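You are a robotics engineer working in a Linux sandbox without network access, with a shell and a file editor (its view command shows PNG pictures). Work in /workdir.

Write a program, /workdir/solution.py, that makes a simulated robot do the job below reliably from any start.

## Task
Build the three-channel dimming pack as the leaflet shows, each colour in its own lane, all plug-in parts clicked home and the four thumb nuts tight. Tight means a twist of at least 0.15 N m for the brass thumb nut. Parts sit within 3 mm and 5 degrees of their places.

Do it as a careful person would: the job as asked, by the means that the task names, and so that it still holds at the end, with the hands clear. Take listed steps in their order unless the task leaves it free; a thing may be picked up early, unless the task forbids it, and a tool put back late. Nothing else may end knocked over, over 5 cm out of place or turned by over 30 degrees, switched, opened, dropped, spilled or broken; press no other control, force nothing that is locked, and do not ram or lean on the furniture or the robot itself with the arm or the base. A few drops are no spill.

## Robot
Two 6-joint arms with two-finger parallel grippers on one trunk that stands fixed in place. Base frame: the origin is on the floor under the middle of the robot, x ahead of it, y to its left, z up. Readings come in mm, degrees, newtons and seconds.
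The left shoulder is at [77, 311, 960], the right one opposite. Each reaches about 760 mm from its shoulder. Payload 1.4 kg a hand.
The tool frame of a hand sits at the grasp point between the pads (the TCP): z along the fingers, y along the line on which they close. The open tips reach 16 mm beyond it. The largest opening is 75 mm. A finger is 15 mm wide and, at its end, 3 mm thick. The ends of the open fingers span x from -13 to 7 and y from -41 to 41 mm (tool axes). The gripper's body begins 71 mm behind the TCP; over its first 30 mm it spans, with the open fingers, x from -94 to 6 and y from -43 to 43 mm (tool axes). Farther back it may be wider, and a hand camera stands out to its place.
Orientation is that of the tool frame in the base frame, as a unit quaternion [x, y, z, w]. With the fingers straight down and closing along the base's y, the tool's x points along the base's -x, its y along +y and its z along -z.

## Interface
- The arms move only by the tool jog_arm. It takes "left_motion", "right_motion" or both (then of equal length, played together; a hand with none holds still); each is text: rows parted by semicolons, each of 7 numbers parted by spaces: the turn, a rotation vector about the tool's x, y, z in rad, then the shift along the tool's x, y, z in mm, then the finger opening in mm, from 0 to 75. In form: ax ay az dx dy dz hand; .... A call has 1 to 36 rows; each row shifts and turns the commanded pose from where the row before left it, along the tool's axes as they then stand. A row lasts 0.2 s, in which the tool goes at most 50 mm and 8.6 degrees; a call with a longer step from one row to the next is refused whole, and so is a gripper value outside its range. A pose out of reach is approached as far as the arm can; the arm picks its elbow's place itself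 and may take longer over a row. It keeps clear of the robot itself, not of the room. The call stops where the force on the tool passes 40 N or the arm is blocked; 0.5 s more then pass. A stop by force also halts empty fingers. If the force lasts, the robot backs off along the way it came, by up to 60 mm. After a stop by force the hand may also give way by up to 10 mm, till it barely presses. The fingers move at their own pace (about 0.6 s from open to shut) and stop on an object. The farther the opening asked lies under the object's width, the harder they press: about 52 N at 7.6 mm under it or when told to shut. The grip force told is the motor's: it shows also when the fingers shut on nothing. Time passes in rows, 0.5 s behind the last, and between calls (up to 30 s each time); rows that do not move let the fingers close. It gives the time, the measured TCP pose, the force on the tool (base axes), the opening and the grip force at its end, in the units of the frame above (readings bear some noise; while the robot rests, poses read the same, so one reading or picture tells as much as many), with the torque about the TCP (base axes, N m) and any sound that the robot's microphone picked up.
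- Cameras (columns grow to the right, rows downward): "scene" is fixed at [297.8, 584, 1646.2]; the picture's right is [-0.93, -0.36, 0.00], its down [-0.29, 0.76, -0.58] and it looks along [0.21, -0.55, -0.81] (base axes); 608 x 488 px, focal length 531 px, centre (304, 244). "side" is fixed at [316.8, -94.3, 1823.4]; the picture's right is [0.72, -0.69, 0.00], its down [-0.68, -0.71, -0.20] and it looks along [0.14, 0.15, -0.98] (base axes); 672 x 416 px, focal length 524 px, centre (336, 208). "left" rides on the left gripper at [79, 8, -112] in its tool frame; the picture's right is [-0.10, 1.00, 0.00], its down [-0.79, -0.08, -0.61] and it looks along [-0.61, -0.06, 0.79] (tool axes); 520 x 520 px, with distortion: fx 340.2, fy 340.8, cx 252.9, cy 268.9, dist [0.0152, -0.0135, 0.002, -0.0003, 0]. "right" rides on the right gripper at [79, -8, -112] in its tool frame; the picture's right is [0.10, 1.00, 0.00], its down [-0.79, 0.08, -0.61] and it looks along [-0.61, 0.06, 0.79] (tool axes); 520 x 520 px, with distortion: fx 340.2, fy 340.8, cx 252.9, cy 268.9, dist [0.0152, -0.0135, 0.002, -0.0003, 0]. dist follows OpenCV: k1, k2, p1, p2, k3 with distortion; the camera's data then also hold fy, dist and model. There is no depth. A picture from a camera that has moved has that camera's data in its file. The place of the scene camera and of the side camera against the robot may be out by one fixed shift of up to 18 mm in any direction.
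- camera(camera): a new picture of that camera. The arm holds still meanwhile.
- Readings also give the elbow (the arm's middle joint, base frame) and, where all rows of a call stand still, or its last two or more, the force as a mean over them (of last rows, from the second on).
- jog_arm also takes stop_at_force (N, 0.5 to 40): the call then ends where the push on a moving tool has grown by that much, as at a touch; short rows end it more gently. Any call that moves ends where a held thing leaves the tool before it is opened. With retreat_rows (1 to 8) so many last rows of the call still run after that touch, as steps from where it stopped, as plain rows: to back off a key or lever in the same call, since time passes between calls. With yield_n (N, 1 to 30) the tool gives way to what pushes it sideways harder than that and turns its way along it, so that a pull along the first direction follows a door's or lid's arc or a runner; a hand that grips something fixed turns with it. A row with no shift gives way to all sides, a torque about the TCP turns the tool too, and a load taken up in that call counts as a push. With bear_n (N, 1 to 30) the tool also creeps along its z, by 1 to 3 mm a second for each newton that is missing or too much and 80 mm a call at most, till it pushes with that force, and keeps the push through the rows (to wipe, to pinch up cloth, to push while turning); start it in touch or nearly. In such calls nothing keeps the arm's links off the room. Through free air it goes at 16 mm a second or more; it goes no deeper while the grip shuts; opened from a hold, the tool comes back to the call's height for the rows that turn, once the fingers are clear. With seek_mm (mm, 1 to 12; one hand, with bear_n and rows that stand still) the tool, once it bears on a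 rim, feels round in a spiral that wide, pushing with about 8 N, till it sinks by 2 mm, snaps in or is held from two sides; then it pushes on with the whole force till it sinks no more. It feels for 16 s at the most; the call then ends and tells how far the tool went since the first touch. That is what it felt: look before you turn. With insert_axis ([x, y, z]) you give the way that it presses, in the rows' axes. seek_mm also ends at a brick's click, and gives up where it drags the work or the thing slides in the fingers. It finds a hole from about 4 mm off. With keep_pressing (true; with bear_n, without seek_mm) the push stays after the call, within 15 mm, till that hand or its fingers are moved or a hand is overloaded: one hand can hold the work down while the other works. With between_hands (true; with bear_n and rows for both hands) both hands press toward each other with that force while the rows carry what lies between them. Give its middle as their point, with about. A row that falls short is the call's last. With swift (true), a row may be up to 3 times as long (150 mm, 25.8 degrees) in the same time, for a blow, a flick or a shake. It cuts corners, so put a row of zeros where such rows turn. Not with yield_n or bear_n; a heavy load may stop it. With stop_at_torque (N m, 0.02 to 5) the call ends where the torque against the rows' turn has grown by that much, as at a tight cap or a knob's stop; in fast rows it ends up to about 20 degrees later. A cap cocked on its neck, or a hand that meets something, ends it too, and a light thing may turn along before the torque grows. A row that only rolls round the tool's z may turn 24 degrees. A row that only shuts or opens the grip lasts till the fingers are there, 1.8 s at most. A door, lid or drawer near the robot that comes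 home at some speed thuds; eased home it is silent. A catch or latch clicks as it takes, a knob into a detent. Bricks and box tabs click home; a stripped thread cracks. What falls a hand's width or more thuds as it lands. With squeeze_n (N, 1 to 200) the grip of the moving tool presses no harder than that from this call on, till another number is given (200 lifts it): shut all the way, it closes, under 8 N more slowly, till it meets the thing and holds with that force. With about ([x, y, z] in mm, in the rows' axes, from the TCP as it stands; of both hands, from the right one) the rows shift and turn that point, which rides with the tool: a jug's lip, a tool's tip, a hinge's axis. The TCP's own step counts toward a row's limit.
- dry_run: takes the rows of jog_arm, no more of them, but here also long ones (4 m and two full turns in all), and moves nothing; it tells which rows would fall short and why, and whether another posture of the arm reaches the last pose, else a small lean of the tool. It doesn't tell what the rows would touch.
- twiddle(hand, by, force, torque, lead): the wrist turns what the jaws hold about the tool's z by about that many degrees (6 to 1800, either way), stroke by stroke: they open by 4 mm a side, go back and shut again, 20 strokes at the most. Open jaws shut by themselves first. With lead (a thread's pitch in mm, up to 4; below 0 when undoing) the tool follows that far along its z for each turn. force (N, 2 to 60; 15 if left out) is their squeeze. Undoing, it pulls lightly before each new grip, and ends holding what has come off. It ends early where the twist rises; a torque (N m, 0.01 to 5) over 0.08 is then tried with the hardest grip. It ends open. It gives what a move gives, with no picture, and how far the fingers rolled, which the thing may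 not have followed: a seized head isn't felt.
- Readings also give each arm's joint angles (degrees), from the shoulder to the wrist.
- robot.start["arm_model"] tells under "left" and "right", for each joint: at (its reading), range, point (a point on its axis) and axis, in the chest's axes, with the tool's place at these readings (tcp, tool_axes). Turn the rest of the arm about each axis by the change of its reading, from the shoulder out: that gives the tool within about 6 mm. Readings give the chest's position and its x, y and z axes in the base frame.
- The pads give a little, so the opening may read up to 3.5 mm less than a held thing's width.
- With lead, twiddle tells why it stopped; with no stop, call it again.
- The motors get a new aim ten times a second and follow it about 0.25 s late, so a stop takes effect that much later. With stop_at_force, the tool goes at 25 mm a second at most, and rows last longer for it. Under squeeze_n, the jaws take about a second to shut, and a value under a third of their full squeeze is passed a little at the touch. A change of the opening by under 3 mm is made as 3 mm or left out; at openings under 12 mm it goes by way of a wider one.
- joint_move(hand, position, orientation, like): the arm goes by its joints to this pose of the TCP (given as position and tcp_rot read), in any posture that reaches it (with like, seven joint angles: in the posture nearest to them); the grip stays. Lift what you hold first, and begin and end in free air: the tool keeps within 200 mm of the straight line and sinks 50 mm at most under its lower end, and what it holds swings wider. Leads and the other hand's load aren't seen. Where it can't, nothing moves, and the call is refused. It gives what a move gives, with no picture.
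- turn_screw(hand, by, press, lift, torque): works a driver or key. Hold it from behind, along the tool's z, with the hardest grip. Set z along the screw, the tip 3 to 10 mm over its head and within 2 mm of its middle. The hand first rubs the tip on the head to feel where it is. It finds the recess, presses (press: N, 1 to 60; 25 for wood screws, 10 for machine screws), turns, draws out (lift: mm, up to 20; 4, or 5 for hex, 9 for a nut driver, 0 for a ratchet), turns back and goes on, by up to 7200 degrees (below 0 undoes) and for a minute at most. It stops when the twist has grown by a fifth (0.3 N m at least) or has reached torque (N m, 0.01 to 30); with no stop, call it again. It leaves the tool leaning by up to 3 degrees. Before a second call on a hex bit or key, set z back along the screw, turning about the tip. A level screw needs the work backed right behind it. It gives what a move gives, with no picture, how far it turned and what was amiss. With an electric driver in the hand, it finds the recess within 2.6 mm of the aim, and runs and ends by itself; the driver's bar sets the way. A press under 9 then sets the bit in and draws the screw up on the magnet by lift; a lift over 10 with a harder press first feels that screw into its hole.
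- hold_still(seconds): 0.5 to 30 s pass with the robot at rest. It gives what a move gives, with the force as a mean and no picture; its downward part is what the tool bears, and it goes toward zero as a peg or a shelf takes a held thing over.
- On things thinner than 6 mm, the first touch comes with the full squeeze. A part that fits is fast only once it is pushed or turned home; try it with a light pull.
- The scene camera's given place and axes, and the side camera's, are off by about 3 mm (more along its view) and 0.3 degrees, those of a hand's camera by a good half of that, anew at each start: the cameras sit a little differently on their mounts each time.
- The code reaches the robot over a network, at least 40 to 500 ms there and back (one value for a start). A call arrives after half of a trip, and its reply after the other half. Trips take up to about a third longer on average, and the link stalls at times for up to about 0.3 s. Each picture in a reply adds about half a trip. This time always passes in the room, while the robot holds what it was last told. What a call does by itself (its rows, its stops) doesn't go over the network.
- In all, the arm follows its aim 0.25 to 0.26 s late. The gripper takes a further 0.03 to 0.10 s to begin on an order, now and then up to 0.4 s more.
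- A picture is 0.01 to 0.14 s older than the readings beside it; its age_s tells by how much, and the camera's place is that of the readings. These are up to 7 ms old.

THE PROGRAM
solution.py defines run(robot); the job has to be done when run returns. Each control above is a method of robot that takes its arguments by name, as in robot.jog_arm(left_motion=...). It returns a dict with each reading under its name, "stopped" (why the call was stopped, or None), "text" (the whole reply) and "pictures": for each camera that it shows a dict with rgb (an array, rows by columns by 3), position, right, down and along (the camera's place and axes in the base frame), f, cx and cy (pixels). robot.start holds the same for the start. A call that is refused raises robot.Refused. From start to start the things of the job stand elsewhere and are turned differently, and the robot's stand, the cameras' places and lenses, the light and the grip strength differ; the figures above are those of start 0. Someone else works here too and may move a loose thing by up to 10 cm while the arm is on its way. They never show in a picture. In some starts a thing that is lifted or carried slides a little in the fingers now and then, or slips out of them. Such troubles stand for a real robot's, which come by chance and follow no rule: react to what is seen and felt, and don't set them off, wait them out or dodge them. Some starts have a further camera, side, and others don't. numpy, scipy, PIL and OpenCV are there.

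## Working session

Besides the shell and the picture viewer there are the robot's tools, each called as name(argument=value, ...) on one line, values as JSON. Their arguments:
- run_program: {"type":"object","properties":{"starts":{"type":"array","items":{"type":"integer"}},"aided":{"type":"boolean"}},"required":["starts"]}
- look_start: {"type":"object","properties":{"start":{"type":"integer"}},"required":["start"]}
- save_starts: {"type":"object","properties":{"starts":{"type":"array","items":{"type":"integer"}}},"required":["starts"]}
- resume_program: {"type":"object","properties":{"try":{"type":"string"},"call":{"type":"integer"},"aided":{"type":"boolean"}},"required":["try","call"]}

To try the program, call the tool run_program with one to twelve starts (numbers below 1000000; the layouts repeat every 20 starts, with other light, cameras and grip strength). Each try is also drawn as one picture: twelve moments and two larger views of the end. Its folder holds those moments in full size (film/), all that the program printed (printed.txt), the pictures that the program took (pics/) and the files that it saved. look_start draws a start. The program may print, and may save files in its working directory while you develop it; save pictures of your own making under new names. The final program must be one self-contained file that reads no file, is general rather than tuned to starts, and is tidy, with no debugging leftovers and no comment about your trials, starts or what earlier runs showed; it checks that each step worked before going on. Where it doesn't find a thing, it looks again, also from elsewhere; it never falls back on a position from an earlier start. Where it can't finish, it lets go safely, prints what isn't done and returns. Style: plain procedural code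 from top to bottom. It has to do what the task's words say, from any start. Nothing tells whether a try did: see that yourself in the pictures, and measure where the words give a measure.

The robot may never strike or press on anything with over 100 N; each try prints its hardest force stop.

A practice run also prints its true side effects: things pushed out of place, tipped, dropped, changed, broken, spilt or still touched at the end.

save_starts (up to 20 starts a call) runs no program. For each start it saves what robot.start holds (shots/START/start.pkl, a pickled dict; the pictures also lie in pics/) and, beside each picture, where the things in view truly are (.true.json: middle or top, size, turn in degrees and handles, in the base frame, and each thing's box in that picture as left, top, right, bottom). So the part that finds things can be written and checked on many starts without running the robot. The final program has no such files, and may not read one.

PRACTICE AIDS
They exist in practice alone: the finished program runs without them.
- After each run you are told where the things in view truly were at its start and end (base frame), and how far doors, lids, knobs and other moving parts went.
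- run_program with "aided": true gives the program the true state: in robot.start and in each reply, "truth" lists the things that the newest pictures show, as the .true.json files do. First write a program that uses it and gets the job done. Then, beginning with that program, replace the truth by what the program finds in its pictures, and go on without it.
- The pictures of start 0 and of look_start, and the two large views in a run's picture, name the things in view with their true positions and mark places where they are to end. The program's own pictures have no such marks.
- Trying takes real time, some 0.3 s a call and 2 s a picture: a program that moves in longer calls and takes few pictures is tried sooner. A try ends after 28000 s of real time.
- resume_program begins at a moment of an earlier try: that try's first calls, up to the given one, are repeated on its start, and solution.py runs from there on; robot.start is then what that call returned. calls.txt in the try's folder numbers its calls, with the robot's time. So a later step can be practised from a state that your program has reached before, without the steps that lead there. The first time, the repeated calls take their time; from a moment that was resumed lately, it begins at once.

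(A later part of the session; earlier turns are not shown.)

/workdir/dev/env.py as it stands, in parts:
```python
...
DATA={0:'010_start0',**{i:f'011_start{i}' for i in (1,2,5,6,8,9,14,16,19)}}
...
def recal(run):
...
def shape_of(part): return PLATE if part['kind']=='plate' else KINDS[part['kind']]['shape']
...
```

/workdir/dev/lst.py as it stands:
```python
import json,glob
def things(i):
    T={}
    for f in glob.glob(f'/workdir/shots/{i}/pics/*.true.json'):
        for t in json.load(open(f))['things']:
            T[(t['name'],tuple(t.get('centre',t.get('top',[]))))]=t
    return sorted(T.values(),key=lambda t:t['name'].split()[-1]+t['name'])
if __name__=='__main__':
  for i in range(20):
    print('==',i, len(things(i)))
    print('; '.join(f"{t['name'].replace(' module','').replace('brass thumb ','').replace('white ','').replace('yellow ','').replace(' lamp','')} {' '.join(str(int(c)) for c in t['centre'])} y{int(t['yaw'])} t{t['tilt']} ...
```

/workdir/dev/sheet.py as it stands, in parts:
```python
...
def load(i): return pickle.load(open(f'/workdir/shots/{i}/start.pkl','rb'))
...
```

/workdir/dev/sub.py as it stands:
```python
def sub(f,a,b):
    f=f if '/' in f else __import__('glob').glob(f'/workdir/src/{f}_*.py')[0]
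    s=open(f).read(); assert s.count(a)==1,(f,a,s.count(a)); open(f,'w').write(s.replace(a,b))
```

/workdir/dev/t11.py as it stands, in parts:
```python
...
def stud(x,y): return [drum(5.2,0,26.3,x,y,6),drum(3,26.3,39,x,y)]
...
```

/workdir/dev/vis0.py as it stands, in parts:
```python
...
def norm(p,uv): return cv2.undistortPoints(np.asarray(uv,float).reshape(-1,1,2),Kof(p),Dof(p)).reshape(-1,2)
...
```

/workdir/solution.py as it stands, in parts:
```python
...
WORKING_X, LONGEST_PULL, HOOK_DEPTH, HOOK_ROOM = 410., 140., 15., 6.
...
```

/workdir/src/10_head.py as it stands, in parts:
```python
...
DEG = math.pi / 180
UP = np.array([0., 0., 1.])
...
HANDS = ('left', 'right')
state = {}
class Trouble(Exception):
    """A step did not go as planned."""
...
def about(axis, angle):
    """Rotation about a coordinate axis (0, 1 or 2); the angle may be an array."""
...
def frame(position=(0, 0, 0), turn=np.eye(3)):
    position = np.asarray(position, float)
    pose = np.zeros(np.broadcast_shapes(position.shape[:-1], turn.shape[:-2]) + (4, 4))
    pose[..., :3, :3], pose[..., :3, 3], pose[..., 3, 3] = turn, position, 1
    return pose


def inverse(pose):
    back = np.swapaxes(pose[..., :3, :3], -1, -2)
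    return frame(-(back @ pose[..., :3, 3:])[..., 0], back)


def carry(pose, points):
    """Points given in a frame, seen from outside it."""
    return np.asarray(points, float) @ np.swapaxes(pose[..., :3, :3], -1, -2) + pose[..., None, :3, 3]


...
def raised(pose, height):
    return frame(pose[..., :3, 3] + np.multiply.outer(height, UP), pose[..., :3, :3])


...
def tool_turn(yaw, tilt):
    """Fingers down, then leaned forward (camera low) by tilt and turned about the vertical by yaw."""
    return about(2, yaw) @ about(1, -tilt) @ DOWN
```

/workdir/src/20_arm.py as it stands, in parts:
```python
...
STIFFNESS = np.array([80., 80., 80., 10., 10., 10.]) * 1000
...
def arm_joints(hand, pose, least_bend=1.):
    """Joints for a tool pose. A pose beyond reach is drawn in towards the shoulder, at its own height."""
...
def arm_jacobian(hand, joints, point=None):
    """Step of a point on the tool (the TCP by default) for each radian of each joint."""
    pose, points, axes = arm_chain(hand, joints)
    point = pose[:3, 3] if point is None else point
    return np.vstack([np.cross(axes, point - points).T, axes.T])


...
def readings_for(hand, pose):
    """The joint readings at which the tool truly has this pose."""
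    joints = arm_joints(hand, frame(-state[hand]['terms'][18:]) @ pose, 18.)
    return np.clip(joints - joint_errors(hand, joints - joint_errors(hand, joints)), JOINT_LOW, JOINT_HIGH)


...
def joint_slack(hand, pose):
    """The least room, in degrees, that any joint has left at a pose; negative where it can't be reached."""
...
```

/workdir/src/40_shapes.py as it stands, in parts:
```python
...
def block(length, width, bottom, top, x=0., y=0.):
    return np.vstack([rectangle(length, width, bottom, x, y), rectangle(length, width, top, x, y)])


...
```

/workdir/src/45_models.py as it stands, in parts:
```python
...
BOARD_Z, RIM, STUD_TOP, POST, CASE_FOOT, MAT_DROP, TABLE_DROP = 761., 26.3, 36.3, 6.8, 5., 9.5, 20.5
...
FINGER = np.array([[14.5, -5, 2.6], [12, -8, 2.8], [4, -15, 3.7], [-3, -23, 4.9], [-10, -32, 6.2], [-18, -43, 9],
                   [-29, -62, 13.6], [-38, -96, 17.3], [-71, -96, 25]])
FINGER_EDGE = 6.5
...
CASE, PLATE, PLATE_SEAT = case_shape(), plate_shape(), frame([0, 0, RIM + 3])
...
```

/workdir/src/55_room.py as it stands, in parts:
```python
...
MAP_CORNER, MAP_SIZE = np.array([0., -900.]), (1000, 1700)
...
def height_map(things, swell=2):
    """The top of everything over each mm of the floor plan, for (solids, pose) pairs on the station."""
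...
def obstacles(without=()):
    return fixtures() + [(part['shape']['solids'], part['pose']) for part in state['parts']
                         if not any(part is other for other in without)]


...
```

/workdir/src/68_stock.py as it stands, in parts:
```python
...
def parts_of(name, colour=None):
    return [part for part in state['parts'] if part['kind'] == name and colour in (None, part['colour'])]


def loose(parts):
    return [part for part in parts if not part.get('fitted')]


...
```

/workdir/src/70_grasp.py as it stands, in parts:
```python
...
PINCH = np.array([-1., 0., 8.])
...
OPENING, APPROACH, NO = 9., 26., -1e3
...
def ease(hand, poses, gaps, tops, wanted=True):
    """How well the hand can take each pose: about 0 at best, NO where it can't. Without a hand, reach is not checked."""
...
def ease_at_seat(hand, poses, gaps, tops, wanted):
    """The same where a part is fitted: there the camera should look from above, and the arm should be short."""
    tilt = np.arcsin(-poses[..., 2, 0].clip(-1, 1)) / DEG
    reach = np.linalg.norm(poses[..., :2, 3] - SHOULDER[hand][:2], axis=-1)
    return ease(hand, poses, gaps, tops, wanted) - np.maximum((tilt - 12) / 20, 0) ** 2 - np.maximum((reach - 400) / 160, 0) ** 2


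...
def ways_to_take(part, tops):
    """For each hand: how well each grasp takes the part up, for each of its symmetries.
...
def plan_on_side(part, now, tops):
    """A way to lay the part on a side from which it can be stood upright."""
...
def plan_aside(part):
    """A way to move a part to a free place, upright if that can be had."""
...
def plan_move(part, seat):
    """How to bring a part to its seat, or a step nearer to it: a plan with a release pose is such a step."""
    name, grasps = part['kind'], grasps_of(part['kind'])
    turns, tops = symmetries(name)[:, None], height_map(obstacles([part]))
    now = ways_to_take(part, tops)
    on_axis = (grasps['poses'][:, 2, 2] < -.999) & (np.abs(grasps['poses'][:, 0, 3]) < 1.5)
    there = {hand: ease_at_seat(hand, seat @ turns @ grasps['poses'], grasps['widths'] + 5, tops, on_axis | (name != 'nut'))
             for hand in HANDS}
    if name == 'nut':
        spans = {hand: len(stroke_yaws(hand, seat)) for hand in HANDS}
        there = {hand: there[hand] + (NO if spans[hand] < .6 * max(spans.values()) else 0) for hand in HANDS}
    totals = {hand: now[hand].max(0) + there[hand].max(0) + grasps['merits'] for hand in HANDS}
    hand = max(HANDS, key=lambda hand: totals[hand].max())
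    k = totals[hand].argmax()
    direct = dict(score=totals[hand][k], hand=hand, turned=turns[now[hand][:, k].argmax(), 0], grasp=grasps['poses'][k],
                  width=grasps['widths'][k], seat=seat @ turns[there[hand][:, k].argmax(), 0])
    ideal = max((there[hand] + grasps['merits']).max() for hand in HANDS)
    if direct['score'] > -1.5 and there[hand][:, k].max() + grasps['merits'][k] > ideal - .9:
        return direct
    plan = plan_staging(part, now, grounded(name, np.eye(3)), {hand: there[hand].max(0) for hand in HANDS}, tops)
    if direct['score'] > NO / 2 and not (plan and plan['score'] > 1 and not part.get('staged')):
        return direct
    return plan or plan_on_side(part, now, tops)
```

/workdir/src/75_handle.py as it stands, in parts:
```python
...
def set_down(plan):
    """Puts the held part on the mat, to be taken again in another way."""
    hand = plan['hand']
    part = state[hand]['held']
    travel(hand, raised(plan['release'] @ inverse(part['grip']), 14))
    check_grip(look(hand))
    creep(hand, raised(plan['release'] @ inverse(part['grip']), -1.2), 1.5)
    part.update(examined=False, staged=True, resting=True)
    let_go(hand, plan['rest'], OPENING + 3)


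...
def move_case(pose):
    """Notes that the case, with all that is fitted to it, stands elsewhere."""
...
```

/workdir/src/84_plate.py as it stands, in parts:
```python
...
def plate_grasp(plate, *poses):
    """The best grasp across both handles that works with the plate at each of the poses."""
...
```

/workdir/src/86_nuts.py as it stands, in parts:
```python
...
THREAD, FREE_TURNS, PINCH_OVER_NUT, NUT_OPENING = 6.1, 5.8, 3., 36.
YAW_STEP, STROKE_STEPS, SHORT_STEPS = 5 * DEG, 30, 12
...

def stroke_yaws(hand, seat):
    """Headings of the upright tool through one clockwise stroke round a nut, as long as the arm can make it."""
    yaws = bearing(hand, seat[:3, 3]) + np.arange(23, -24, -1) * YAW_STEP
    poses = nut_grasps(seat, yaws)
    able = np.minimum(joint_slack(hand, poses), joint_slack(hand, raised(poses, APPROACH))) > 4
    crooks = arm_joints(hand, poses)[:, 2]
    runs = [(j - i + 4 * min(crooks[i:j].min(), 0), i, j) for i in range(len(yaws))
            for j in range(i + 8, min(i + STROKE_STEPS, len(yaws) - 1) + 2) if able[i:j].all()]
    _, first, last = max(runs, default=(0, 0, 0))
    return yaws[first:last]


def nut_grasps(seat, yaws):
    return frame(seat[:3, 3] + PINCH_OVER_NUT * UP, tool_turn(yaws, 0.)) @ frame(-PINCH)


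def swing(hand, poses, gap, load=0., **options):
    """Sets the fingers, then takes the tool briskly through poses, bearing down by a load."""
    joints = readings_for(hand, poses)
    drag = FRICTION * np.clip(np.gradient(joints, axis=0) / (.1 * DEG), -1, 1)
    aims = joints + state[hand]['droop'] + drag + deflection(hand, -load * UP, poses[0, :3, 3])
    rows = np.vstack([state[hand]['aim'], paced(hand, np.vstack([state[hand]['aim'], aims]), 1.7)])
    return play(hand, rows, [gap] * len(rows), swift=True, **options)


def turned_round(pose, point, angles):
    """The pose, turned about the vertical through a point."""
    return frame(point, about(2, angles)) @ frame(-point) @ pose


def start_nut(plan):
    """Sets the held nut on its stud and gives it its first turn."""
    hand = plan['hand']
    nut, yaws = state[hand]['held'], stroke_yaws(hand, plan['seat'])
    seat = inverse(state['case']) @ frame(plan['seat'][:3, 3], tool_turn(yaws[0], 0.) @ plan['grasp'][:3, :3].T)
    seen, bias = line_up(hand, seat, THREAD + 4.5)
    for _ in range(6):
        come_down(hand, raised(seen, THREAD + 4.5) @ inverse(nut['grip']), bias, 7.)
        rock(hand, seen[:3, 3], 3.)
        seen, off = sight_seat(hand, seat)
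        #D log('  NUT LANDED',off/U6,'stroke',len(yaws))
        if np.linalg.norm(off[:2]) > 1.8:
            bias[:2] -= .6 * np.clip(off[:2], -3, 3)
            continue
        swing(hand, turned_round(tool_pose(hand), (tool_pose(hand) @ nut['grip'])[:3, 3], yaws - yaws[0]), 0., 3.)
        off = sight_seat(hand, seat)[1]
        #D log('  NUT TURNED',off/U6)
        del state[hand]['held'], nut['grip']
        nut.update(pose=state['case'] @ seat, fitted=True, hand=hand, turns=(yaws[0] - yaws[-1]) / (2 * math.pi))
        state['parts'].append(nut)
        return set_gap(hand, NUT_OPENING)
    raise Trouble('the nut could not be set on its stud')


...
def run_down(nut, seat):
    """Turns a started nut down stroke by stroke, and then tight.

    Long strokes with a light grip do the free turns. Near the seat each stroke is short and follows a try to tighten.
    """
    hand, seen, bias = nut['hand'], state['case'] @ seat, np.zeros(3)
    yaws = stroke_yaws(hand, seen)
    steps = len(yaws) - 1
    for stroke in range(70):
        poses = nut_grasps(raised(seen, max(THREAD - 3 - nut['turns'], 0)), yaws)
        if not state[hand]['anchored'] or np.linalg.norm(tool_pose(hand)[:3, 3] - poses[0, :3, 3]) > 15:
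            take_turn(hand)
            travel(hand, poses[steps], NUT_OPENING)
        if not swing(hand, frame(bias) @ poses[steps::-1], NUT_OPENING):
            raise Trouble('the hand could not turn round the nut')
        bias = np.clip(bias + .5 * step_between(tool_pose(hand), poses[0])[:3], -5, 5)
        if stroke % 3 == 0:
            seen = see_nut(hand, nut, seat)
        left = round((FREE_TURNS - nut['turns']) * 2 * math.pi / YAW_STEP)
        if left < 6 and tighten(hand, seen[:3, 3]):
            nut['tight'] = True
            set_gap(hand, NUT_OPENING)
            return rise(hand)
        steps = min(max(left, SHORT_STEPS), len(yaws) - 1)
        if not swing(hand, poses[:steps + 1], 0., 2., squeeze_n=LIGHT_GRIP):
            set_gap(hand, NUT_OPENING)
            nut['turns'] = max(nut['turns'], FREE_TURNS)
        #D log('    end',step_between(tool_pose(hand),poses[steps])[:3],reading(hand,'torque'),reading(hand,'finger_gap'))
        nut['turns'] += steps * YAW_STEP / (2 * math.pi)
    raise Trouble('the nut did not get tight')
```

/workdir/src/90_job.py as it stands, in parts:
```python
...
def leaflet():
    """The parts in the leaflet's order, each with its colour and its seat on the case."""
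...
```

```bash
cd /workdir/dev; cat > tflow.py <<'E'
from env import *
def tiltyaw(T): return 't%.0f y%.0f'%(math.asin(np.clip(T[2,0],-1,1))/DEG*-1, math.atan2(-T[0,1],T[1,1])/DEG)
def desc(p,plan):
    if not plan: return ' NONE'
    return f" | {plan['hand'][0]} w{plan['width']:.0f} {plan['score']:.1f} {tiltyaw(p['pose']@plan['turned']@plan['grasp'])} > {tiltyaw(plan.get('seat',plan.get('release'))@plan['grasp'])} {'SEAT' if 'seat' in plan else carry(inverse(state['station']),[plan['rest'][:3,3]])[0,:2].round()}"
R=[x for s in 'ab' for x in pickle.load(open(f'../tmp/close{s}.pkl','rb'))]
for i in eval(sys.argv[1]):
    recal(DATA[i]); state.update(station=state['case'],rack=[block(132,232,-20,0,27,-262)],reserved=[],setbacks=0)
    state['parts']=[dict(r,shape=shape_of(r)) for j,k,r in R if j==i]+[dict(kind='plate',colour='black',shape=PLATE,pose=state['case']@frame([27,-262,4]))]
    distance=min(state['case'][0,3]-WORKING_X,LONGEST_PULL); print('==',i,state['case'][:2,3],distance); t=time.time()
    if distance>15:
        lane=[([block(distance + 30, 266, -TABLE_DROP, 0, -distance / 2 - 66)], state['case'])]; state['reserved']=lane; tops=height_map(lane,0)
        for p in state['parts']:
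            if p['kind']!='plate' and tops[tuple(np.rint(carry(p['pose'],p['shape']['corners'])[:,:2]-MAP_CORNER).astype(int).T)].max()>700:
                plan=plan_aside(p); print('aside',p['kind'],f"tilt {math.acos(np.clip(p['pose'][2,2],-1,1))/DEG:.0f}",desc(p,plan))
                if plan: p['pose']=plan['rest']; p['staged']=True
        tilts = np.arange(0, 41, 3) * DEG
        hooks = frame([[HOOK_ROOM - 63.3 + HOOK_DEPTH * math.tan(tilt), 0, RIM - HOOK_DEPTH] for tilt in tilts], tool_turn(0., tilts))@ frame([-FINGER_EDGE, 0, -FINGER[0, 0]])
        start, end = state['case'], state['case'] @ frame([-distance, 0, 0])
        for h in HANDS: print(h,(ease(h, start @ hooks, 75., height_map(obstacles(), 1)) + ease(h, end @ hooks, 75., None)).clip(-9).round(1))
        move_case(end); state['reserved']=[]
    for name,c,seat in leaflet():
        if name=='plate':
            p=parts_of('plate')[0]; plan=plate_grasp(p,p['pose'],state['case']@seat); print('plate',plan['hand'],tiltyaw(plan['grasp'])); p['pose']=state['case']@seat; p['fitted']=True; continue
        P=loose(parts_of(name,c))
        if not P: continue
        goal=state['case']@seat; p=min(P,key=lambda p:(not p.get('staged'),np.linalg.norm((p['pose']-goal)[:3,3]))); out=f'{name} tilt {math.acos(np.clip(p["pose"][2,2],-1,1))/DEG:.0f}:'
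        for step in range(4):
            plan=plan_move(p,goal); out+=desc(p,plan)
            if not plan or 'seat' in plan: break
            p['pose']=plan['rest']; p['staged']=True
        if plan and 'seat' in plan:
            if name=='nut': out+=' stroke %d'%len(stroke_yaws(plan['hand'],goal))
            else:
                h=plan['hand']; J=readings_for(h,plan['seat']@plan['grasp']); out+=' F %.0f'%(11.3*DEG/abs((arm_jacobian(h,J,goal[:3,3]).T@np.r_[0,0,-1,0,0,0]/STIFFNESS*1.07)[1]))
        p['pose']=goal; p['fitted']=True; print(out)
    print('time',time.time()-t)
E
python3 tflow.py "[0,16,2]"
```

```text
== 0 [598.89   3.39] 140.0
aside dimmer tilt 91  | l w36 2.8 t55 y-22 > t-33 y80 [-170.  182.]
left [-9.  -9.  -9.  -9.  -9.  -9.  -9.  -9.  -9.  -0.2 -0.2 -0.3 -0.3 -0.4]
right [-9.  -9.  -9.  -9.  -9.  -9.  -9.  -9.  -9.  -0.3 -0.2 -0.3 -0.3 -0.4]
outlet tilt 1: | l w34 2.7 t33 y-1 > t32 y-0 [-92. 322.] | l w34 1.4 t8 y-0 > t8 y-1 SEAT F 31
outlet tilt 1: | l w34 2.4 t33 y-1 > t32 y-0 [-14. 266.] | l w34 1.0 t16 y-0 > t16 y-1 SEAT F 29
outlet tilt 1: | l w34 2.5 t33 y-1 > t32 y-60 [-144. -154.] | r w34 1.4 t8 y-60 > t8 y-1 SEAT F 31
fuse tilt 91: | l w24 0.2 t-3 y-124 > t-2 y-100 [-118.  322.] | l w24 0.2 t-30 y-100 > t54 y-0 [-118.  322.] | l w12 0.7 t-0 y90 > t-0 y-91 SEAT F 33
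fuse tilt 90: | l w24 0.1 t-2 y85 > t-2 y80 [-118.  322.] | l w24 -0.0 t-30 y-100 > t54 y-0 [-118.  322.] | l w24 0.5 t8 y-0 > t8 y-1 SEAT F 31
fuse tilt 91: | l w24 0.3 t-1 y-14 > t-2 y80 [-170.  322.] | l w24 -0.1 t-30 y-100 > t54 y-0 [-144. -154.] | r w12 0.7 t-0 y90 > t-0 y89 SEAT F 33
dimmer tilt 0: | l w36 1.6 t0 y-1 > t-0 y-1 SEAT F 36
dimmer tilt 0: | l w36 1.5 t-0 y80 > t-0 y-1 SEAT F 33
dimmer tilt 90: | l w36 2.5 t-14 y119 > t-14 y80 [-66. 322.] | l w36 -5.2 t-34 y-100 > t56 y-1 SEAT F 31
plate right t25 y-0
nut tilt 0: | l w24 0.8 t-0 y-9 > t-0 y59 SEAT stroke 11
nut tilt 0: | r w24 3.1 t-20 y171 > t-17 y-80 [-170. -154.] | r w24 1.6 t-0 y-80 > t-0 y131 SEAT stroke 11
nut tilt 0: | l w24 2.0 t0 y-7 > t-0 y-1 SEAT stroke 31
nut tilt 90: | l w24 2.1 t-30 y89 > t54 y-0 [-144. -154.] | r w24 2.0 t-0 y-0 > t-0 y-1 SEAT stroke 31
lens tilt 0: | r w17 0.0 t-12 y79 > t-12 y155 SEAT F 28
lens tilt 0: | r w17 0.1 t12 y-42 > t12 y23 SEAT F 31
time 18.964263439178467
== 16 [546.29  11.12] 136.28564697210152
aside fuse tilt 89  | l w24 0.2 t-1 y-86 > t-2 y60 [-144.  238.]
aside outlet tilt 0  | l w28 3.7 t4 y-87 > t4 y90 [-66. 182.]
aside nut tilt 0  | l w24 3.3 t-8 y58 > t-8 y80 [-14. 210.]
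left [-9.  -9.  -9.  -9.  -0.  -0.1 -0.1 -0.1 -0.1 -0.2 -0.2 -0.3 -0.3 -0.4]
right [-9.  -9.  -9.  -9.  -9.  -9.  -0.3 -0.1 -0.1 -0.2 -0.2 -0.3 -0.3 -0.4]
outlet tilt 0: | l w34 1.7 t8 y-0 > t8 y0 SEAT F 34
outlet tilt 0: | l w28 1.5 t8 y51 > t8 y-90 SEAT F 32
outlet tilt 88: | l w34 1.6 t40 y2 > t38 y60 [-92. 294.] | l w34 -4.9 t-34 y60 > t56 y0 SEAT F 30
fuse tilt 90: | l w24 0.4 t-30 y60 > t54 y20 [-144.  238.] | l w12 0.9 t-0 y-70 > t-0 y-90 SEAT F 37
fuse tilt 90: | l w24 0.1 t6 y-3 > t6 y100 [ 38. 294.] | l w24 0.3 t-30 y100 > t54 y20 [ 38. 322.] | l w12 0.8 t-0 y110 > t-0 y-90 SEAT F 34
fuse tilt 84: | l w24 -0.1 t-21 y81 > t54 y-60 [-170. -182.] | r w12 0.8 t-0 y30 > t-0 y90 SEAT F 36
dimmer tilt 1: | l w36 1.7 t0 y0 > t-0 y0 SEAT F 40
dimmer tilt 90: | l w36 2.5 t54 y7 > t-33 y80 [-14. 266.] | l w36 1.7 t-0 y80 > t-0 y0 SEAT F 36
dimmer tilt 99: | l w36 1.3 t53 y-37 > t-35 y80 [-92. 322.] | l w30 1.5 t-0 y-10 > t-0 y-90 SEAT F 33
plate right t16 y-0
nut tilt 0: | l w24 1.9 t-0 y80 > t-0 y-24 SEAT stroke 31
nut tilt 0: | l w24 2.6 t-24 y97 > t-24 y180 [-170. -182.] | r w24 1.9 t-0 y-84 > t-0 y48 SEAT stroke 31
nut tilt 4: | l w24 2.0 t-1 y-80 > t-0 y0 SEAT stroke 31
nut tilt 2: | l w24 2.4 t-22 y113 > t-24 y180 [-170. -182.] | r w24 2.0 t-0 y-84 > t-0 y0 SEAT stroke 31
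lens tilt 0: | r w17 0.5 t-4 y-29 > t-4 y156 SEAT F 30
lens tilt 0: | r w17 0.2 t-4 y97 > t-4 y-12 SEAT F 33
time 16.699524641036987
== 2 [ 540.18 -143.56] 130.1787743159631
aside fuse tilt 90  | r w24 0.3 t-26 y90 > t55 y-0 [-144.  210.]
aside fuse tilt 89  | l w24 -0.0 t11 y-4 > t10 y80 [-66. 266.]
aside dimmer tilt 91  | r w36 2.4 t-31 y90 > t54 y20 [-144. -182.]
left [-9. -9. -9. -9. -9. -9. -9. -9. -9. -9. -9. -9. -9. -9.]
right [-0.  -0.  -0.  -0.  -0.  -0.1 -0.1 -0.1 -0.1 -0.2 -0.2 -0.3 -0.3 -0.4]
outlet tilt 0: | r w34 0.8 t28 y49 > t28 y-0 SEAT F 35
outlet tilt 0: | l w28 3.0 t36 y-50 > t36 y-50 [-14.  42.] | r w28 1.8 t8 y-50 > t8 y90 SEAT F 37
outlet tilt 0: | l w28 3.6 t4 y96 > t4 y-90 [-118.  154.] | r w34 1.8 t8 y-0 > t8 y-0 SEAT F 39
fuse tilt 0: | r w24 0.8 t8 y-0 > t8 y-0 SEAT F 37
fuse tilt 90: | l w24 0.3 t-30 y80 > t54 y40 [-144.  210.] | r w12 0.9 t-0 y130 > t-0 y90 SEAT F 41
fuse tilt 89: | l w24 -0.2 t3 y-3 > t2 y80 [-14. 294.] | l w24 0.5 t-34 y80 > t53 y40 [-144.  210.] | r w12 0.9 t-0 y130 > t-0 y90 SEAT F 43
dimmer tilt 90: | r w36 2.5 t50 y-17 > t-34 y140 [-66. 154.] | r w36 1.7 t-0 y140 > t-0 y-0 SEAT F 41
dimmer tilt 0: | r w36 1.7 t-0 y20 > t-0 y-0 SEAT F 44
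dimmer tilt 95: | l w36 0.3 t-25 y13 > t56 y-60 [-144.  238.] | r w36 1.7 t-0 y-60 > t-0 y-0 SEAT F 48
plate right t13 y-0
nut tilt 1: | r w24 1.3 t-1 y92 > t-0 y-24 SEAT stroke 15
nut tilt 34: | r w24 0.7 t34 y-16 > t-0 y-96 SEAT stroke 31
nut tilt 0: | l w24 1.1 t0 y-59 > t-0 y-48 SEAT stroke 31
nut tilt 0: | l w24 3.0 t-0 y68 > t-0 y-60 [-170.  238.] | r w24 2.0 t-0 y-60 > t-0 y-0 SEAT stroke 31
lens tilt 3: | r w17 1.3 t3 y-52 > t-0 y132 SEAT F 38
lens tilt 0: | r w17 1.1 t-8 y-64 > t-8 y-0 SEAT F 40
time 14.275928735733032
```

```bash
cd /workdir/dev; python3 - <<'E'
from sub import sub
sub('70',"""    on_axis = (grasps['poses'][:, 2, 2] < -.999) & (np.abs(grasps['poses'][:, 0, 3]) < 1.5)
    there = {hand: ease_at_seat(hand, seat @ turns @ grasps['poses'], grasps['widths'] + 5, tops, on_axis | (name != 'nut'))
             for hand in HANDS}
    if name == 'nut':
        spans = {hand: len(stroke_yaws(hand, seat)) for hand in HANDS}
        there = {hand: there[hand] + (NO if spans[hand] < .6 * max(spans.values()) else 0) for hand in HANDS}
""","""    on_axis = (np.abs(grasps['families'] - 1008) <= 12) & (np.abs(carry(grasps['poses'], [PINCH])[:, 0, 0]) < 1)
    there = {hand: ease_at_seat(hand, seat @ turns @ grasps['poses'], grasps['widths'] + 5, tops, on_axis | (name != 'nut'))
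             for hand in HANDS}
    if name == 'nut':
        there = {hand: scores + np.minimum((scores > NO / 2).sum(0) - 13, 0) / 5 for hand, scores in there.items()}
""")
sub('70',"""    if direct['score'] > NO / 2 and not (plan and plan['score'] > 1 and not part.get('staged')):
        return direct
    return plan or plan_on_side(part, now, tops)
""","""    if direct['score'] > -1.5 and not (plan and plan['score'] > 1 and not part.get('staged')):
        return direct
    plan = plan or plan_on_side(part, now, tops)
    return direct if direct['score'] > NO / 2 and (not plan or part.get('staged', 0) > 3) else plan
""")
sub('75',"part.update(examined=False, staged=True, resting=True)","part.update(examined=False, staged=part.get('staged', 0) + 1, resting=True)")
s=open('/workdir/src/86_nuts.py').read()
a=s.index('def stroke_yaws'); b=s.index('def swing')
s=s[:a]+'''def turned_round(pose, point, angles):
    """The pose, turned about the vertical through a point."""
    return frame(point, about(2, angles)) @ frame(-point) @ pose


def longest_stroke(hand, pose, point):
    """Tool poses through the best clockwise stroke that the arm can make by turning a pose round a point."""
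    poses = turned_round(pose, point, -np.arange(72 + STROKE_STEPS) * YAW_STEP)
    able = np.minimum(joint_slack(hand, poses), joint_slack(hand, raised(poses, APPROACH))) > 4
    crooks = np.minimum(arm_joints(hand, poses)[:, 2], 0)
    runs = [(j - i + 4 * crooks[i:j].min(), i, j) for i in range(72) for j in range(i + 7, i + STROKE_STEPS + 2) if able[i:j].all()]
    _, first, last = max(runs, default=(0, 0, 0))
    return poses[first:last]


def nut_stroke(hand, point):
    """The stroke round a nut on its stud. Far from the shoulder a leaning tool gets farther round."""
    grasps = frame(point + PINCH_OVER_NUT * UP, tool_turn(0., np.array([0, 7, 14, 21]) * DEG)) @ frame(-PINCH)
    return max((longest_stroke(hand, grasp, point) for grasp in grasps), key=len)


'''+s[b:]
a=s.index('def turned_round',s.index('def swing')); b=s.index('def start_nut')
s=s[:a]+s[b:]
s=s.replace("""    nut, yaws = state[hand]['held'], stroke_yaws(hand, plan['seat'])
    seat = inverse(state['case']) @ frame(plan['seat'][:3, 3], tool_turn(yaws[0], 0.) @ plan['grasp'][:3, :3].T)
""","""    nut, stroke = state[hand]['held'], longest_stroke(hand, plan['seat'] @ plan['grasp'], plan['seat'][:3, 3])
    if not len(stroke):
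        raise Trouble('the nut cannot be turned with this grip')
    seat, angles = inverse(state['case']) @ stroke[0] @ inverse(plan['grasp']), -np.arange(len(stroke)) * YAW_STEP
""").replace("'stroke',len(yaws)","'stroke',len(stroke)").replace("[:3, 3], yaws - yaws[0]), 0., 3.)","[:3, 3], angles), 0., 3.)").replace("turns=(yaws[0] - yaws[-1]) / (2 * math.pi)","turns=-angles[-1] / (2 * math.pi)")
s=s.replace("""    yaws = stroke_yaws(hand, seen)
    steps = len(yaws) - 1
    for stroke in range(70):
        poses = nut_grasps(raised(seen, max(THREAD - 3 - nut['turns'], 0)), yaws)
""","""    stroke = frame(-seen[:3, 3]) @ nut_stroke(hand, seen[:3, 3])
    steps = len(stroke) - 1
    for count in range(70 * (steps > 0)):
        poses = frame(seen[:3, 3] + max(THREAD - 3 - nut['turns'], 0) * UP) @ stroke
""").replace("if stroke % 3 == 0:","if count % 3 == 0:").replace("SHORT_STEPS), len(yaws) - 1)","SHORT_STEPS), len(stroke) - 1)")
open('/workdir/src/86_nuts.py','w').write(s)
E
sed -i "s/len(stroke_yaws(plan\['hand'\],goal))/len(longest_stroke(plan['hand'],plan['seat']@plan['grasp'],goal[:3,3]))+' %d %s'%(len(nut_stroke(plan['hand'],goal[:3,3])),tiltyaw(nut_stroke(plan['hand'],goal[:3,3])[0]))/; s/p\['staged'\]=True/p['staged']=p.get('staged',0)+1/g" tflow.py; sed -i "s/out+=' stroke %d'%len(longest\(.*\)goal\[:3,3\]))+' %d/out+=' stroke %d'%len(longest\1goal[:3,3]))+' %d/" tflow.py; python3 tflow.py "[0,16,2,6,19]" | grep -v "^left\|^right" | cut -c1-230
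```

```text
== 0 [598.89   3.39] 140.0
aside dimmer tilt 91  | l w36 2.8 t55 y-22 > t-33 y80 [-170.  182.]
outlet tilt 1: | l w34 2.7 t33 y-1 > t32 y-0 [-92. 322.] | l w34 1.4 t8 y-0 > t8 y-1 SEAT F 31
outlet tilt 1: | l w34 2.4 t33 y-1 > t32 y-0 [-14. 266.] | l w34 1.0 t16 y-0 > t16 y-1 SEAT F 29
outlet tilt 1: | l w34 2.5 t33 y-1 > t32 y-60 [-144. -154.] | r w34 1.4 t8 y-60 > t8 y-1 SEAT F 31
fuse tilt 91: | l w24 0.2 t-3 y-124 > t-2 y-100 [-118.  322.] | l w24 0.2 t-30 y-100 > t54 y-0 [-118.  322.] | l w12 0.7 t-0 y90 > t-0 y-91 SEAT F 33
fuse tilt 90: | l w24 0.1 t-2 y85 > t-2 y80 [-118.  322.] | l w24 -0.0 t-30 y-100 > t54 y-0 [-118.  322.] | l w24 0.5 t8 y-0 > t8 y-1 SEAT F 31
fuse tilt 91: | l w24 0.3 t-1 y-14 > t-2 y80 [-170.  322.] | l w24 -0.1 t-30 y-100 > t54 y-0 [-144. -154.] | r w12 0.7 t-0 y90 > t-0 y89 SEAT F 33
dimmer tilt 0: | l w36 1.6 t0 y-1 > t-0 y-1 SEAT F 36
dimmer tilt 0: | l w36 1.5 t-0 y80 > t-0 y-1 SEAT F 33
dimmer tilt 90: | l w36 2.5 t-14 y119 > t-14 y80 [-66. 322.] | l w36 2.0 t-30 y-100 > t54 y-20 [ -92. -182.] | r w36 1.6 t-0 y-20 > t-0 y-1 SEAT F 35
plate right t25 y-0
nut tilt 0: | l w24 0.7 t4 y-9 > t4 y47 SEAT stroke 15 31 t7 y15
nut tilt 0: | r w24 0.2 t20 y63 > t20 y23 SEAT stroke 31 31 t7 y65
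nut tilt 0: | l w24 2.0 t0 y-7 > t-0 y-1 SEAT stroke 31 31 t-0 y5
nut tilt 90: | l w24 2.1 t-30 y89 > t54 y-0 [-144. -154.] | r w24 2.0 t-0 y-0 > t-0 y-1 SEAT stroke 31 31 t-0 y65
lens tilt 0: | r w17 0.0 t-12 y79 > t-12 y155 SEAT F 28
lens tilt 0: | r w17 0.1 t12 y-42 > t12 y23 SEAT F 31
time 19.368828773498535
== 16 [546.29  11.12] 136.28564697210152
aside fuse tilt 89  | l w24 0.2 t-1 y-86 > t-2 y60 [-144.  238.]
aside outlet tilt 0  | l w28 3.7 t4 y-87 > t4 y90 [-66. 182.]
aside nut tilt 0  | l w24 3.3 t-8 y58 > t-8 y80 [-14. 210.]
outlet tilt 0: | l w34 1.7 t8 y-0 > t8 y0 SEAT F 34
outlet tilt 0: | l w28 1.5 t8 y51 > t8 y-90 SEAT F 32
outlet tilt 88: | l w34 1.6 t40 y2 > t38 y60 [-92. 294.] | l w34 1.9 t-30 y60 > t54 y20 [-170. -154.] | r w34 1.7 t8 y20 > t8 y0 SEAT F 34
fuse tilt 90: | l w24 0.4 t-30 y60 > t54 y20 [-144.  238.] | l w12 0.9 t-0 y-70 > t-0 y-90 SEAT F 37
fuse tilt 90: | l w24 0.1 t6 y-3 > t6 y100 [ 38. 294.] | l w24 0.3 t-30 y100 > t54 y20 [ 38. 322.] | l w12 0.8 t-0 y110 > t-0 y-90 SEAT F 34
fuse tilt 84: | l w24 -0.1 t-21 y81 > t54 y-60 [-170. -182.] | r w12 0.8 t-0 y30 > t-0 y90 SEAT F 36
dimmer tilt 1: | l w36 1.7 t0 y0 > t-0 y0 SEAT F 40
dimmer tilt 90: | l w36 2.5 t54 y7 > t-33 y80 [-14. 266.] | l w36 1.7 t-0 y80 > t-0 y0 SEAT F 36
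dimmer tilt 99: | l w36 1.3 t53 y-37 > t-35 y80 [-92. 322.] | l w30 1.5 t-0 y-10 > t-0 y-90 SEAT F 33
plate right t16 y-0
nut tilt 0: | l w24 1.9 t-0 y80 > t-0 y-24 SEAT stroke 31 31 t-0 y5
nut tilt 0: | l w24 2.6 t-24 y97 > t-24 y180 [-170. -182.] | r w24 1.9 t-0 y-84 > t-0 y48 SEAT stroke 31 31 t-0 y65
nut tilt 4: | l w24 2.0 t-1 y-80 > t-0 y0 SEAT stroke 31 31 t-0 y5
nut tilt 2: | l w24 1.0 t2 y-31 > t4 y0 SEAT stroke 22 31 t7 y5
lens tilt 0: | r w17 0.5 t-4 y-29 > t-4 y156 SEAT F 30
lens tilt 0: | r w17 0.2 t-4 y97 > t-4 y-12 SEAT F 33
time 16.553375959396362
== 2 [ 540.18 -143.56] 130.1787743159631
aside fuse tilt 90  | r w24 0.3 t-26 y90 > t55 y-0 [-144.  210.]
aside fuse tilt 89  | l w24 -0.0 t11 y-4 > t10 y80 [-66. 266.]
aside dimmer tilt 91  | r w36 2.4 t-31 y90 > t54 y20 [-144. -182.]
outlet tilt 0: | r w34 0.8 t28 y49 > t28 y-0 SEAT F 35
outlet tilt 0: | l w28 3.0 t36 y-50 > t36 y-50 [-14.  42.] | r w28 1.8 t8 y-50 > t8 y90 SEAT F 37
outlet tilt 0: | l w28 3.6 t4 y96 > t4 y-90 [-118.  154.] | r w34 1.8 t8 y-0 > t8 y-0 SEAT F 39
fuse tilt 0: | r w24 0.8 t8 y-0 > t8 y-0 SEAT F 37
fuse tilt 90: | l w24 0.3 t-30 y80 > t54 y40 [-144.  210.] | r w12 0.9 t-0 y130 > t-0 y90 SEAT F 41
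fuse tilt 89: | l w24 -0.2 t3 y-3 > t2 y80 [-14. 294.] | l w24 0.5 t-34 y80 > t53 y40 [-144.  210.] | r w12 0.9 t-0 y130 > t-0 y90 SEAT F 43
dimmer tilt 90: | r w36 2.5 t50 y-17 > t-34 y140 [-66. 154.] | r w36 1.7 t-0 y140 > t-0 y-0 SEAT F 41
dimmer tilt 0: | r w36 1.7 t-0 y20 > t-0 y-0 SEAT F 44
dimmer tilt 95: | l w36 0.3 t-25 y13 > t56 y-60 [-144.  238.] | r w36 1.7 t-0 y-60 > t-0 y-0 SEAT F 48
plate right t13 y-0
nut tilt 1: | r w24 1.3 t-1 y92 > t-0 y-24 SEAT stroke 16 31 t7 y70
nut tilt 34: | r w24 1.3 t-14 y164 > t20 y12 SEAT stroke 31 31 t-0 y40
nut tilt 0: | l w24 1.1 t0 y-59 > t-0 y-48 SEAT stroke 31 31 t-0 y-15
nut tilt 0: | l w24 3.0 t-0 y68 > t-0 y-60 [-170.  238.] | r w24 2.0 t-0 y-60 > t-0 y-0 SEAT stroke 31 31 t-0 y40
lens tilt 3: | r w17 1.3 t3 y-52 > t-0 y132 SEAT F 38
lens tilt 0: | r w17 1.1 t-8 y-64 > t-8 y-0 SEAT F 40
time 14.862839460372925
== 6 [507.91 -45.06] 97.91498559726045
aside dimmer tilt 90  | l w36 1.4 t46 y-136 > t-35 y80 [-144.  210.]
aside nut tilt 0  | l w24 3.1 t-8 y-1 > t-8 y20 [-92. 210.]
outlet tilt 0: | l w34 1.2 t20 y-1 > t20 y-1 SEAT F 32
outlet tilt 0: | l w34 0.9 t20 y-1 > t20 y-1 SEAT F 30
outlet tilt 1: | l w34 3.3 t12 y-1 > t12 y-20 [-118.  154.] | r w34 1.7 t4 y160 > t4 y-1 SEAT F 36
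fuse tilt 0: | l w12 0.8 t0 y-90 > t-0 y-91 SEAT F 34
fuse tilt 90: NONE
fuse tilt 179: | l w24 -1.0 t49 y74 > t-30 y80 [-14. 322.] | l w24 0.2 t-30 y-100 > t54 y-80 [-144.  154.] | r w24 0.8 t8 y100 > t8 y-1 SEAT F 39
dimmer tilt 90: | l w36 2.6 t6 y-49 > t6 y60 [-66. 154.] | l w36 2.3 t-30 y60 > t54 y-100 [-66. 154.] | l w36 1.7 t-0 y80 > t-0 y-1 SEAT F 37
dimmer tilt 0: | l w30 1.5 t-0 y-10 > t-0 y-91 SEAT F 33
dimmer tilt 90: | l w36 1.5 t-26 y-21 > t55 y-40 [-144.  154.] | r w36 1.7 t-0 y140 > t-0 y-1 SEAT F 42
plate right t1 y-0
nut tilt 0: | l w24 1.8 t-0 y20 > t-0 y-109 SEAT stroke 15 31 t7 y5
nut tilt 0: | r w24 1.3 t-0 y-9 > t-0 y23 SEAT stroke 31 31 t-0 y55
nut tilt 0: | l w24 2.0 t-0 y21 > t-0 y-1 SEAT stroke 31 31 t-0 y5
nut tilt 1: | l w24 2.8 t-1 y-57 > t-0 y-40 [-170.  182.] | r w24 2.0 t-0 y-40 > t-0 y-1 SEAT stroke 31 31 t-0 y60
lens tilt 0: | r w17 1.1 t0 y-27 > t-0 y47 SEAT F 32
lens tilt 0: | r w17 0.8 t-4 y93 > t-4 y11 SEAT F 36
time 17.56907296180725
== 19 [401.3    5.18] -8.704438667440286
outlet tilt 0: | l w34 1.7 t8 y-113 > t8 y-0 SEAT F 35
outlet tilt 0: | l w28 1.5 t8 y-90 > t8 y-90 SEAT F 32
outlet tilt 1: | l w34 1.2 t12 y-0 > t12 y-0 SEAT F 29
fuse tilt 90: | r w24 0.2 t-2 y28 > t-2 y80 [-118.   70.] | l w24 0.4 t-30 y80 > t54 y-100 [-118.   98.] | l w12 0.9 t-4 y-10 > t-4 y-90 SEAT F 38
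fuse tilt 90: | r w24 0.3 t-10 y13 > t-10 y100 [-118.  -42.] | r w24 0.3 t-30 y100 > t54 y100 [-118.  -42.] | l w12 0.8 t-4 y10 > t-4 y-90 SEAT F 34
fuse tilt 56: | l w24 1.0 t-4 y-55 > t52 y-100 [-118.  126.] | r w12 0.9 t-0 y-10 > t-0 y90 SEAT F 37
dimmer tilt 90: | l w36 2.4 t50 y-6 > t-34 y40 [-14. 154.] | l w36 1.7 t-0 y40 > t-0 y-0 SEAT F 40
dimmer tilt 90: | l w36 2.4 t54 y-90 > t-33 y40 [-14. 238.] | l w36 1.7 t-0 y40 > t-0 y-0 SEAT F 36
dimmer tilt 90: | l w36 2.2 t-30 y26 > t54 y-100 [-92. 154.] | r w30 1.7 t-0 y170 > t-0 y90 SEAT F 40
plate right t1 y-0
nut tilt 2: | l w24 0.5 t10 y-120 > t12 y-24 SEAT stroke 31 31 t-0 y10
nut tilt 4: | r w24 2.8 t-4 y-45 > t-8 y-40 [-118.  154.] | r w24 1.6 t16 y68 > t16 y24 SEAT stroke 31 31 t-0 y65
nut tilt 0: | l w24 1.0 t-4 y10 > t-4 y-0 SEAT stroke 31 31 t-0 y5
nut tilt 24: NONE
lens tilt 0: | r w17 0.8 t0 y-58 > t-0 y156 SEAT F 31
lens tilt 0: | r w17 0.9 t-4 y49 > t-4 y-12 SEAT F 34
time 15.180233240127563
```

```bash
cd /workdir/dev; cat > t29.py <<'E'
from env import *
R=[x for s in 'ab' for x in pickle.load(open(f'../tmp/close{s}.pkl','rb'))]
for i,name in ((6,'fuse'),(19,'nut')):
    recal(DATA[i]); state.update(station=state['case'],rack=[block(132,232,-20,0,27,-262)],reserved=[],setbacks=0)
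    state['parts']=[dict(r,shape=shape_of(r)) for j,k,r in R if j==i]
    for p in state['parts']:
        q=carry(inverse(state['station']),[p['pose'][:3,3]])[0]
        now=ways_to_take(p,height_map(obstacles([p]))); state_parts=state['parts']; state['parts']=[p]; alone=ways_to_take(p,height_map(obstacles([p]))); state['parts']=state_parts
        print(i,p['kind'],q.round(),p['pose'][:2,3].round(),'up',p['pose'][:3,2].round(2),[(now[h].max(0)>NO/2).sum() for h in HANDS],[(alone[h].max(0)>NO/2).sum() for h in HANDS])
E
python3 t29.py | sed 's/np.int64//g'
```

```text
6 fuse [ 95. 398. -12.] [606. 352.] up [ 0.01  0.01 -1.  ] [(34), (0)] [(92), (0)]
6 fuse [  5. 284.  -8.] [516. 239.] up [ 0.21 -0.98  0.  ] [(0), (0)] [(0), (0)]
6 fuse [ -5. 175.  -2.] [504. 130.] up [-0.01  0.    1.  ] [(714), (107)] [(745), (110)]
6 lens [ -69. -313.   -6.] [ 436. -357.] up [-0.  0.  1.] [(0), (113)] [(0), (113)]
6 lens [-178. -371.   -3.] [ 326. -415.] up [-0.  0.  1.] [(0), (330)] [(0), (330)]
6 dimmer [-229.  378.   -7.] [282. 335.] up [ 0.94 -0.35  0.  ] [(455), (0)] [(464), (0)]
6 dimmer [-135.   47.    5.] [373.   3.] up [ 0.72  0.69 -0.  ] [(1940), (837)] [(1958), (837)]
6 dimmer [-66. 164.   5.] [444. 120.] up [ 0.66 -0.75  0.  ] [(688), (0)] [(688), (0)]
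6 outlet [ 57. 319.   4.] [568. 273.] up [-0.   -0.01  1.  ] [(529), (0)] [(539), (0)]
6 outlet [ 58. 248.   5.] [568. 202.] up [-0.   -0.01  1.  ] [(745), (0)] [(745), (0)]
6 outlet [ 58. 177.   4.] [567. 132.] up [-0.01 -0.    1.  ] [(554), (8)] [(739), (33)]
6 nut [-121.  302.   -6.] [389. 258.] up [ 0.01 -0.01  1.  ] [(110), (9)] [(110), (9)]
6 nut [-191.  174.   -4.] [319. 130.] up [ 0.01 -0.    1.  ] [(238), (204)] [(238), (215)]
6 nut [-136.  142.   -5.] [373.  99.] up [-0.  0.  1.] [(143), (136)] [(143), (141)]
6 nut [-222.  253.  -11.] [289. 210.] up [0.01 0.   1.  ] [(410), (139)] [(413), (151)]
19 fuse [-175.  393.  -10.] [227. 399.] up [ 0.48 -0.68  0.56] [(111), (0)] [(112), (0)]
19 fuse [-159.    6.   -4.] [242.  12.] up [ 0.97  0.23 -0.  ] [(40), (46)] [(40), (46)]
19 fuse [-145.   71.   -4.] [256.  76.] up [ 0.88  0.47 -0.  ] [(24), (24)] [(24), (24)]
19 lens [ -85. -368.   -5.] [ 315. -363.] up [0. 0. 1.] [(0), (155)] [(0), (155)]
19 lens [-153. -228.   -3.] [ 247. -223.] up [-0. -0.  1.] [(185), (274)] [(185), (274)]
19 dimmer [-56. 336.   4.] [346. 341.] up [0.9  0.44 0.01] [(1100), (0)] [(1100), (0)]
19 dimmer [ -8. 233.   4.] [394. 238.] up [ 0.  1. -0.] [(1452), (94)] [(1895), (96)]
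19 dimmer [-25. 150.   5.] [376. 155.] up [-1.   0.1 -0. ] [(544), (640)] [(593), (658)]
19 outlet [ 58. 317.   6.] [460. 322.] up [ 0.   -0.01  1.  ] [(1608), (0)] [(1729), (0)]
19 outlet [ 59. 247.   6.] [461. 252.] up [-0.   -0.01  1.  ] [(1348), (0)] [(1369), (0)]
19 outlet [ 26. 174.   5.] [428. 179.] up [-0. -0.  1.] [(1209), (169)] [(1415), (189)]
19 nut [-219.  325.  -12.] [183. 331.] up [-0.41 -0.04  0.91] [(0), (0)] [(0), (0)]
19 nut [-178.  120.   -3.] [224. 125.] up [-0.03  0.06  1.  ] [(123), (166)] [(134), (166)]
19 nut [-108.  224.   -6.] [294. 230.] up [-0.02 -0.03  1.  ] [(106), (14)] [(111), (14)]
19 nut [-196.  194.   -3.] [206. 200.] up [0.01 0.01 1.  ] [(143), (156)] [(143), (156)]
```

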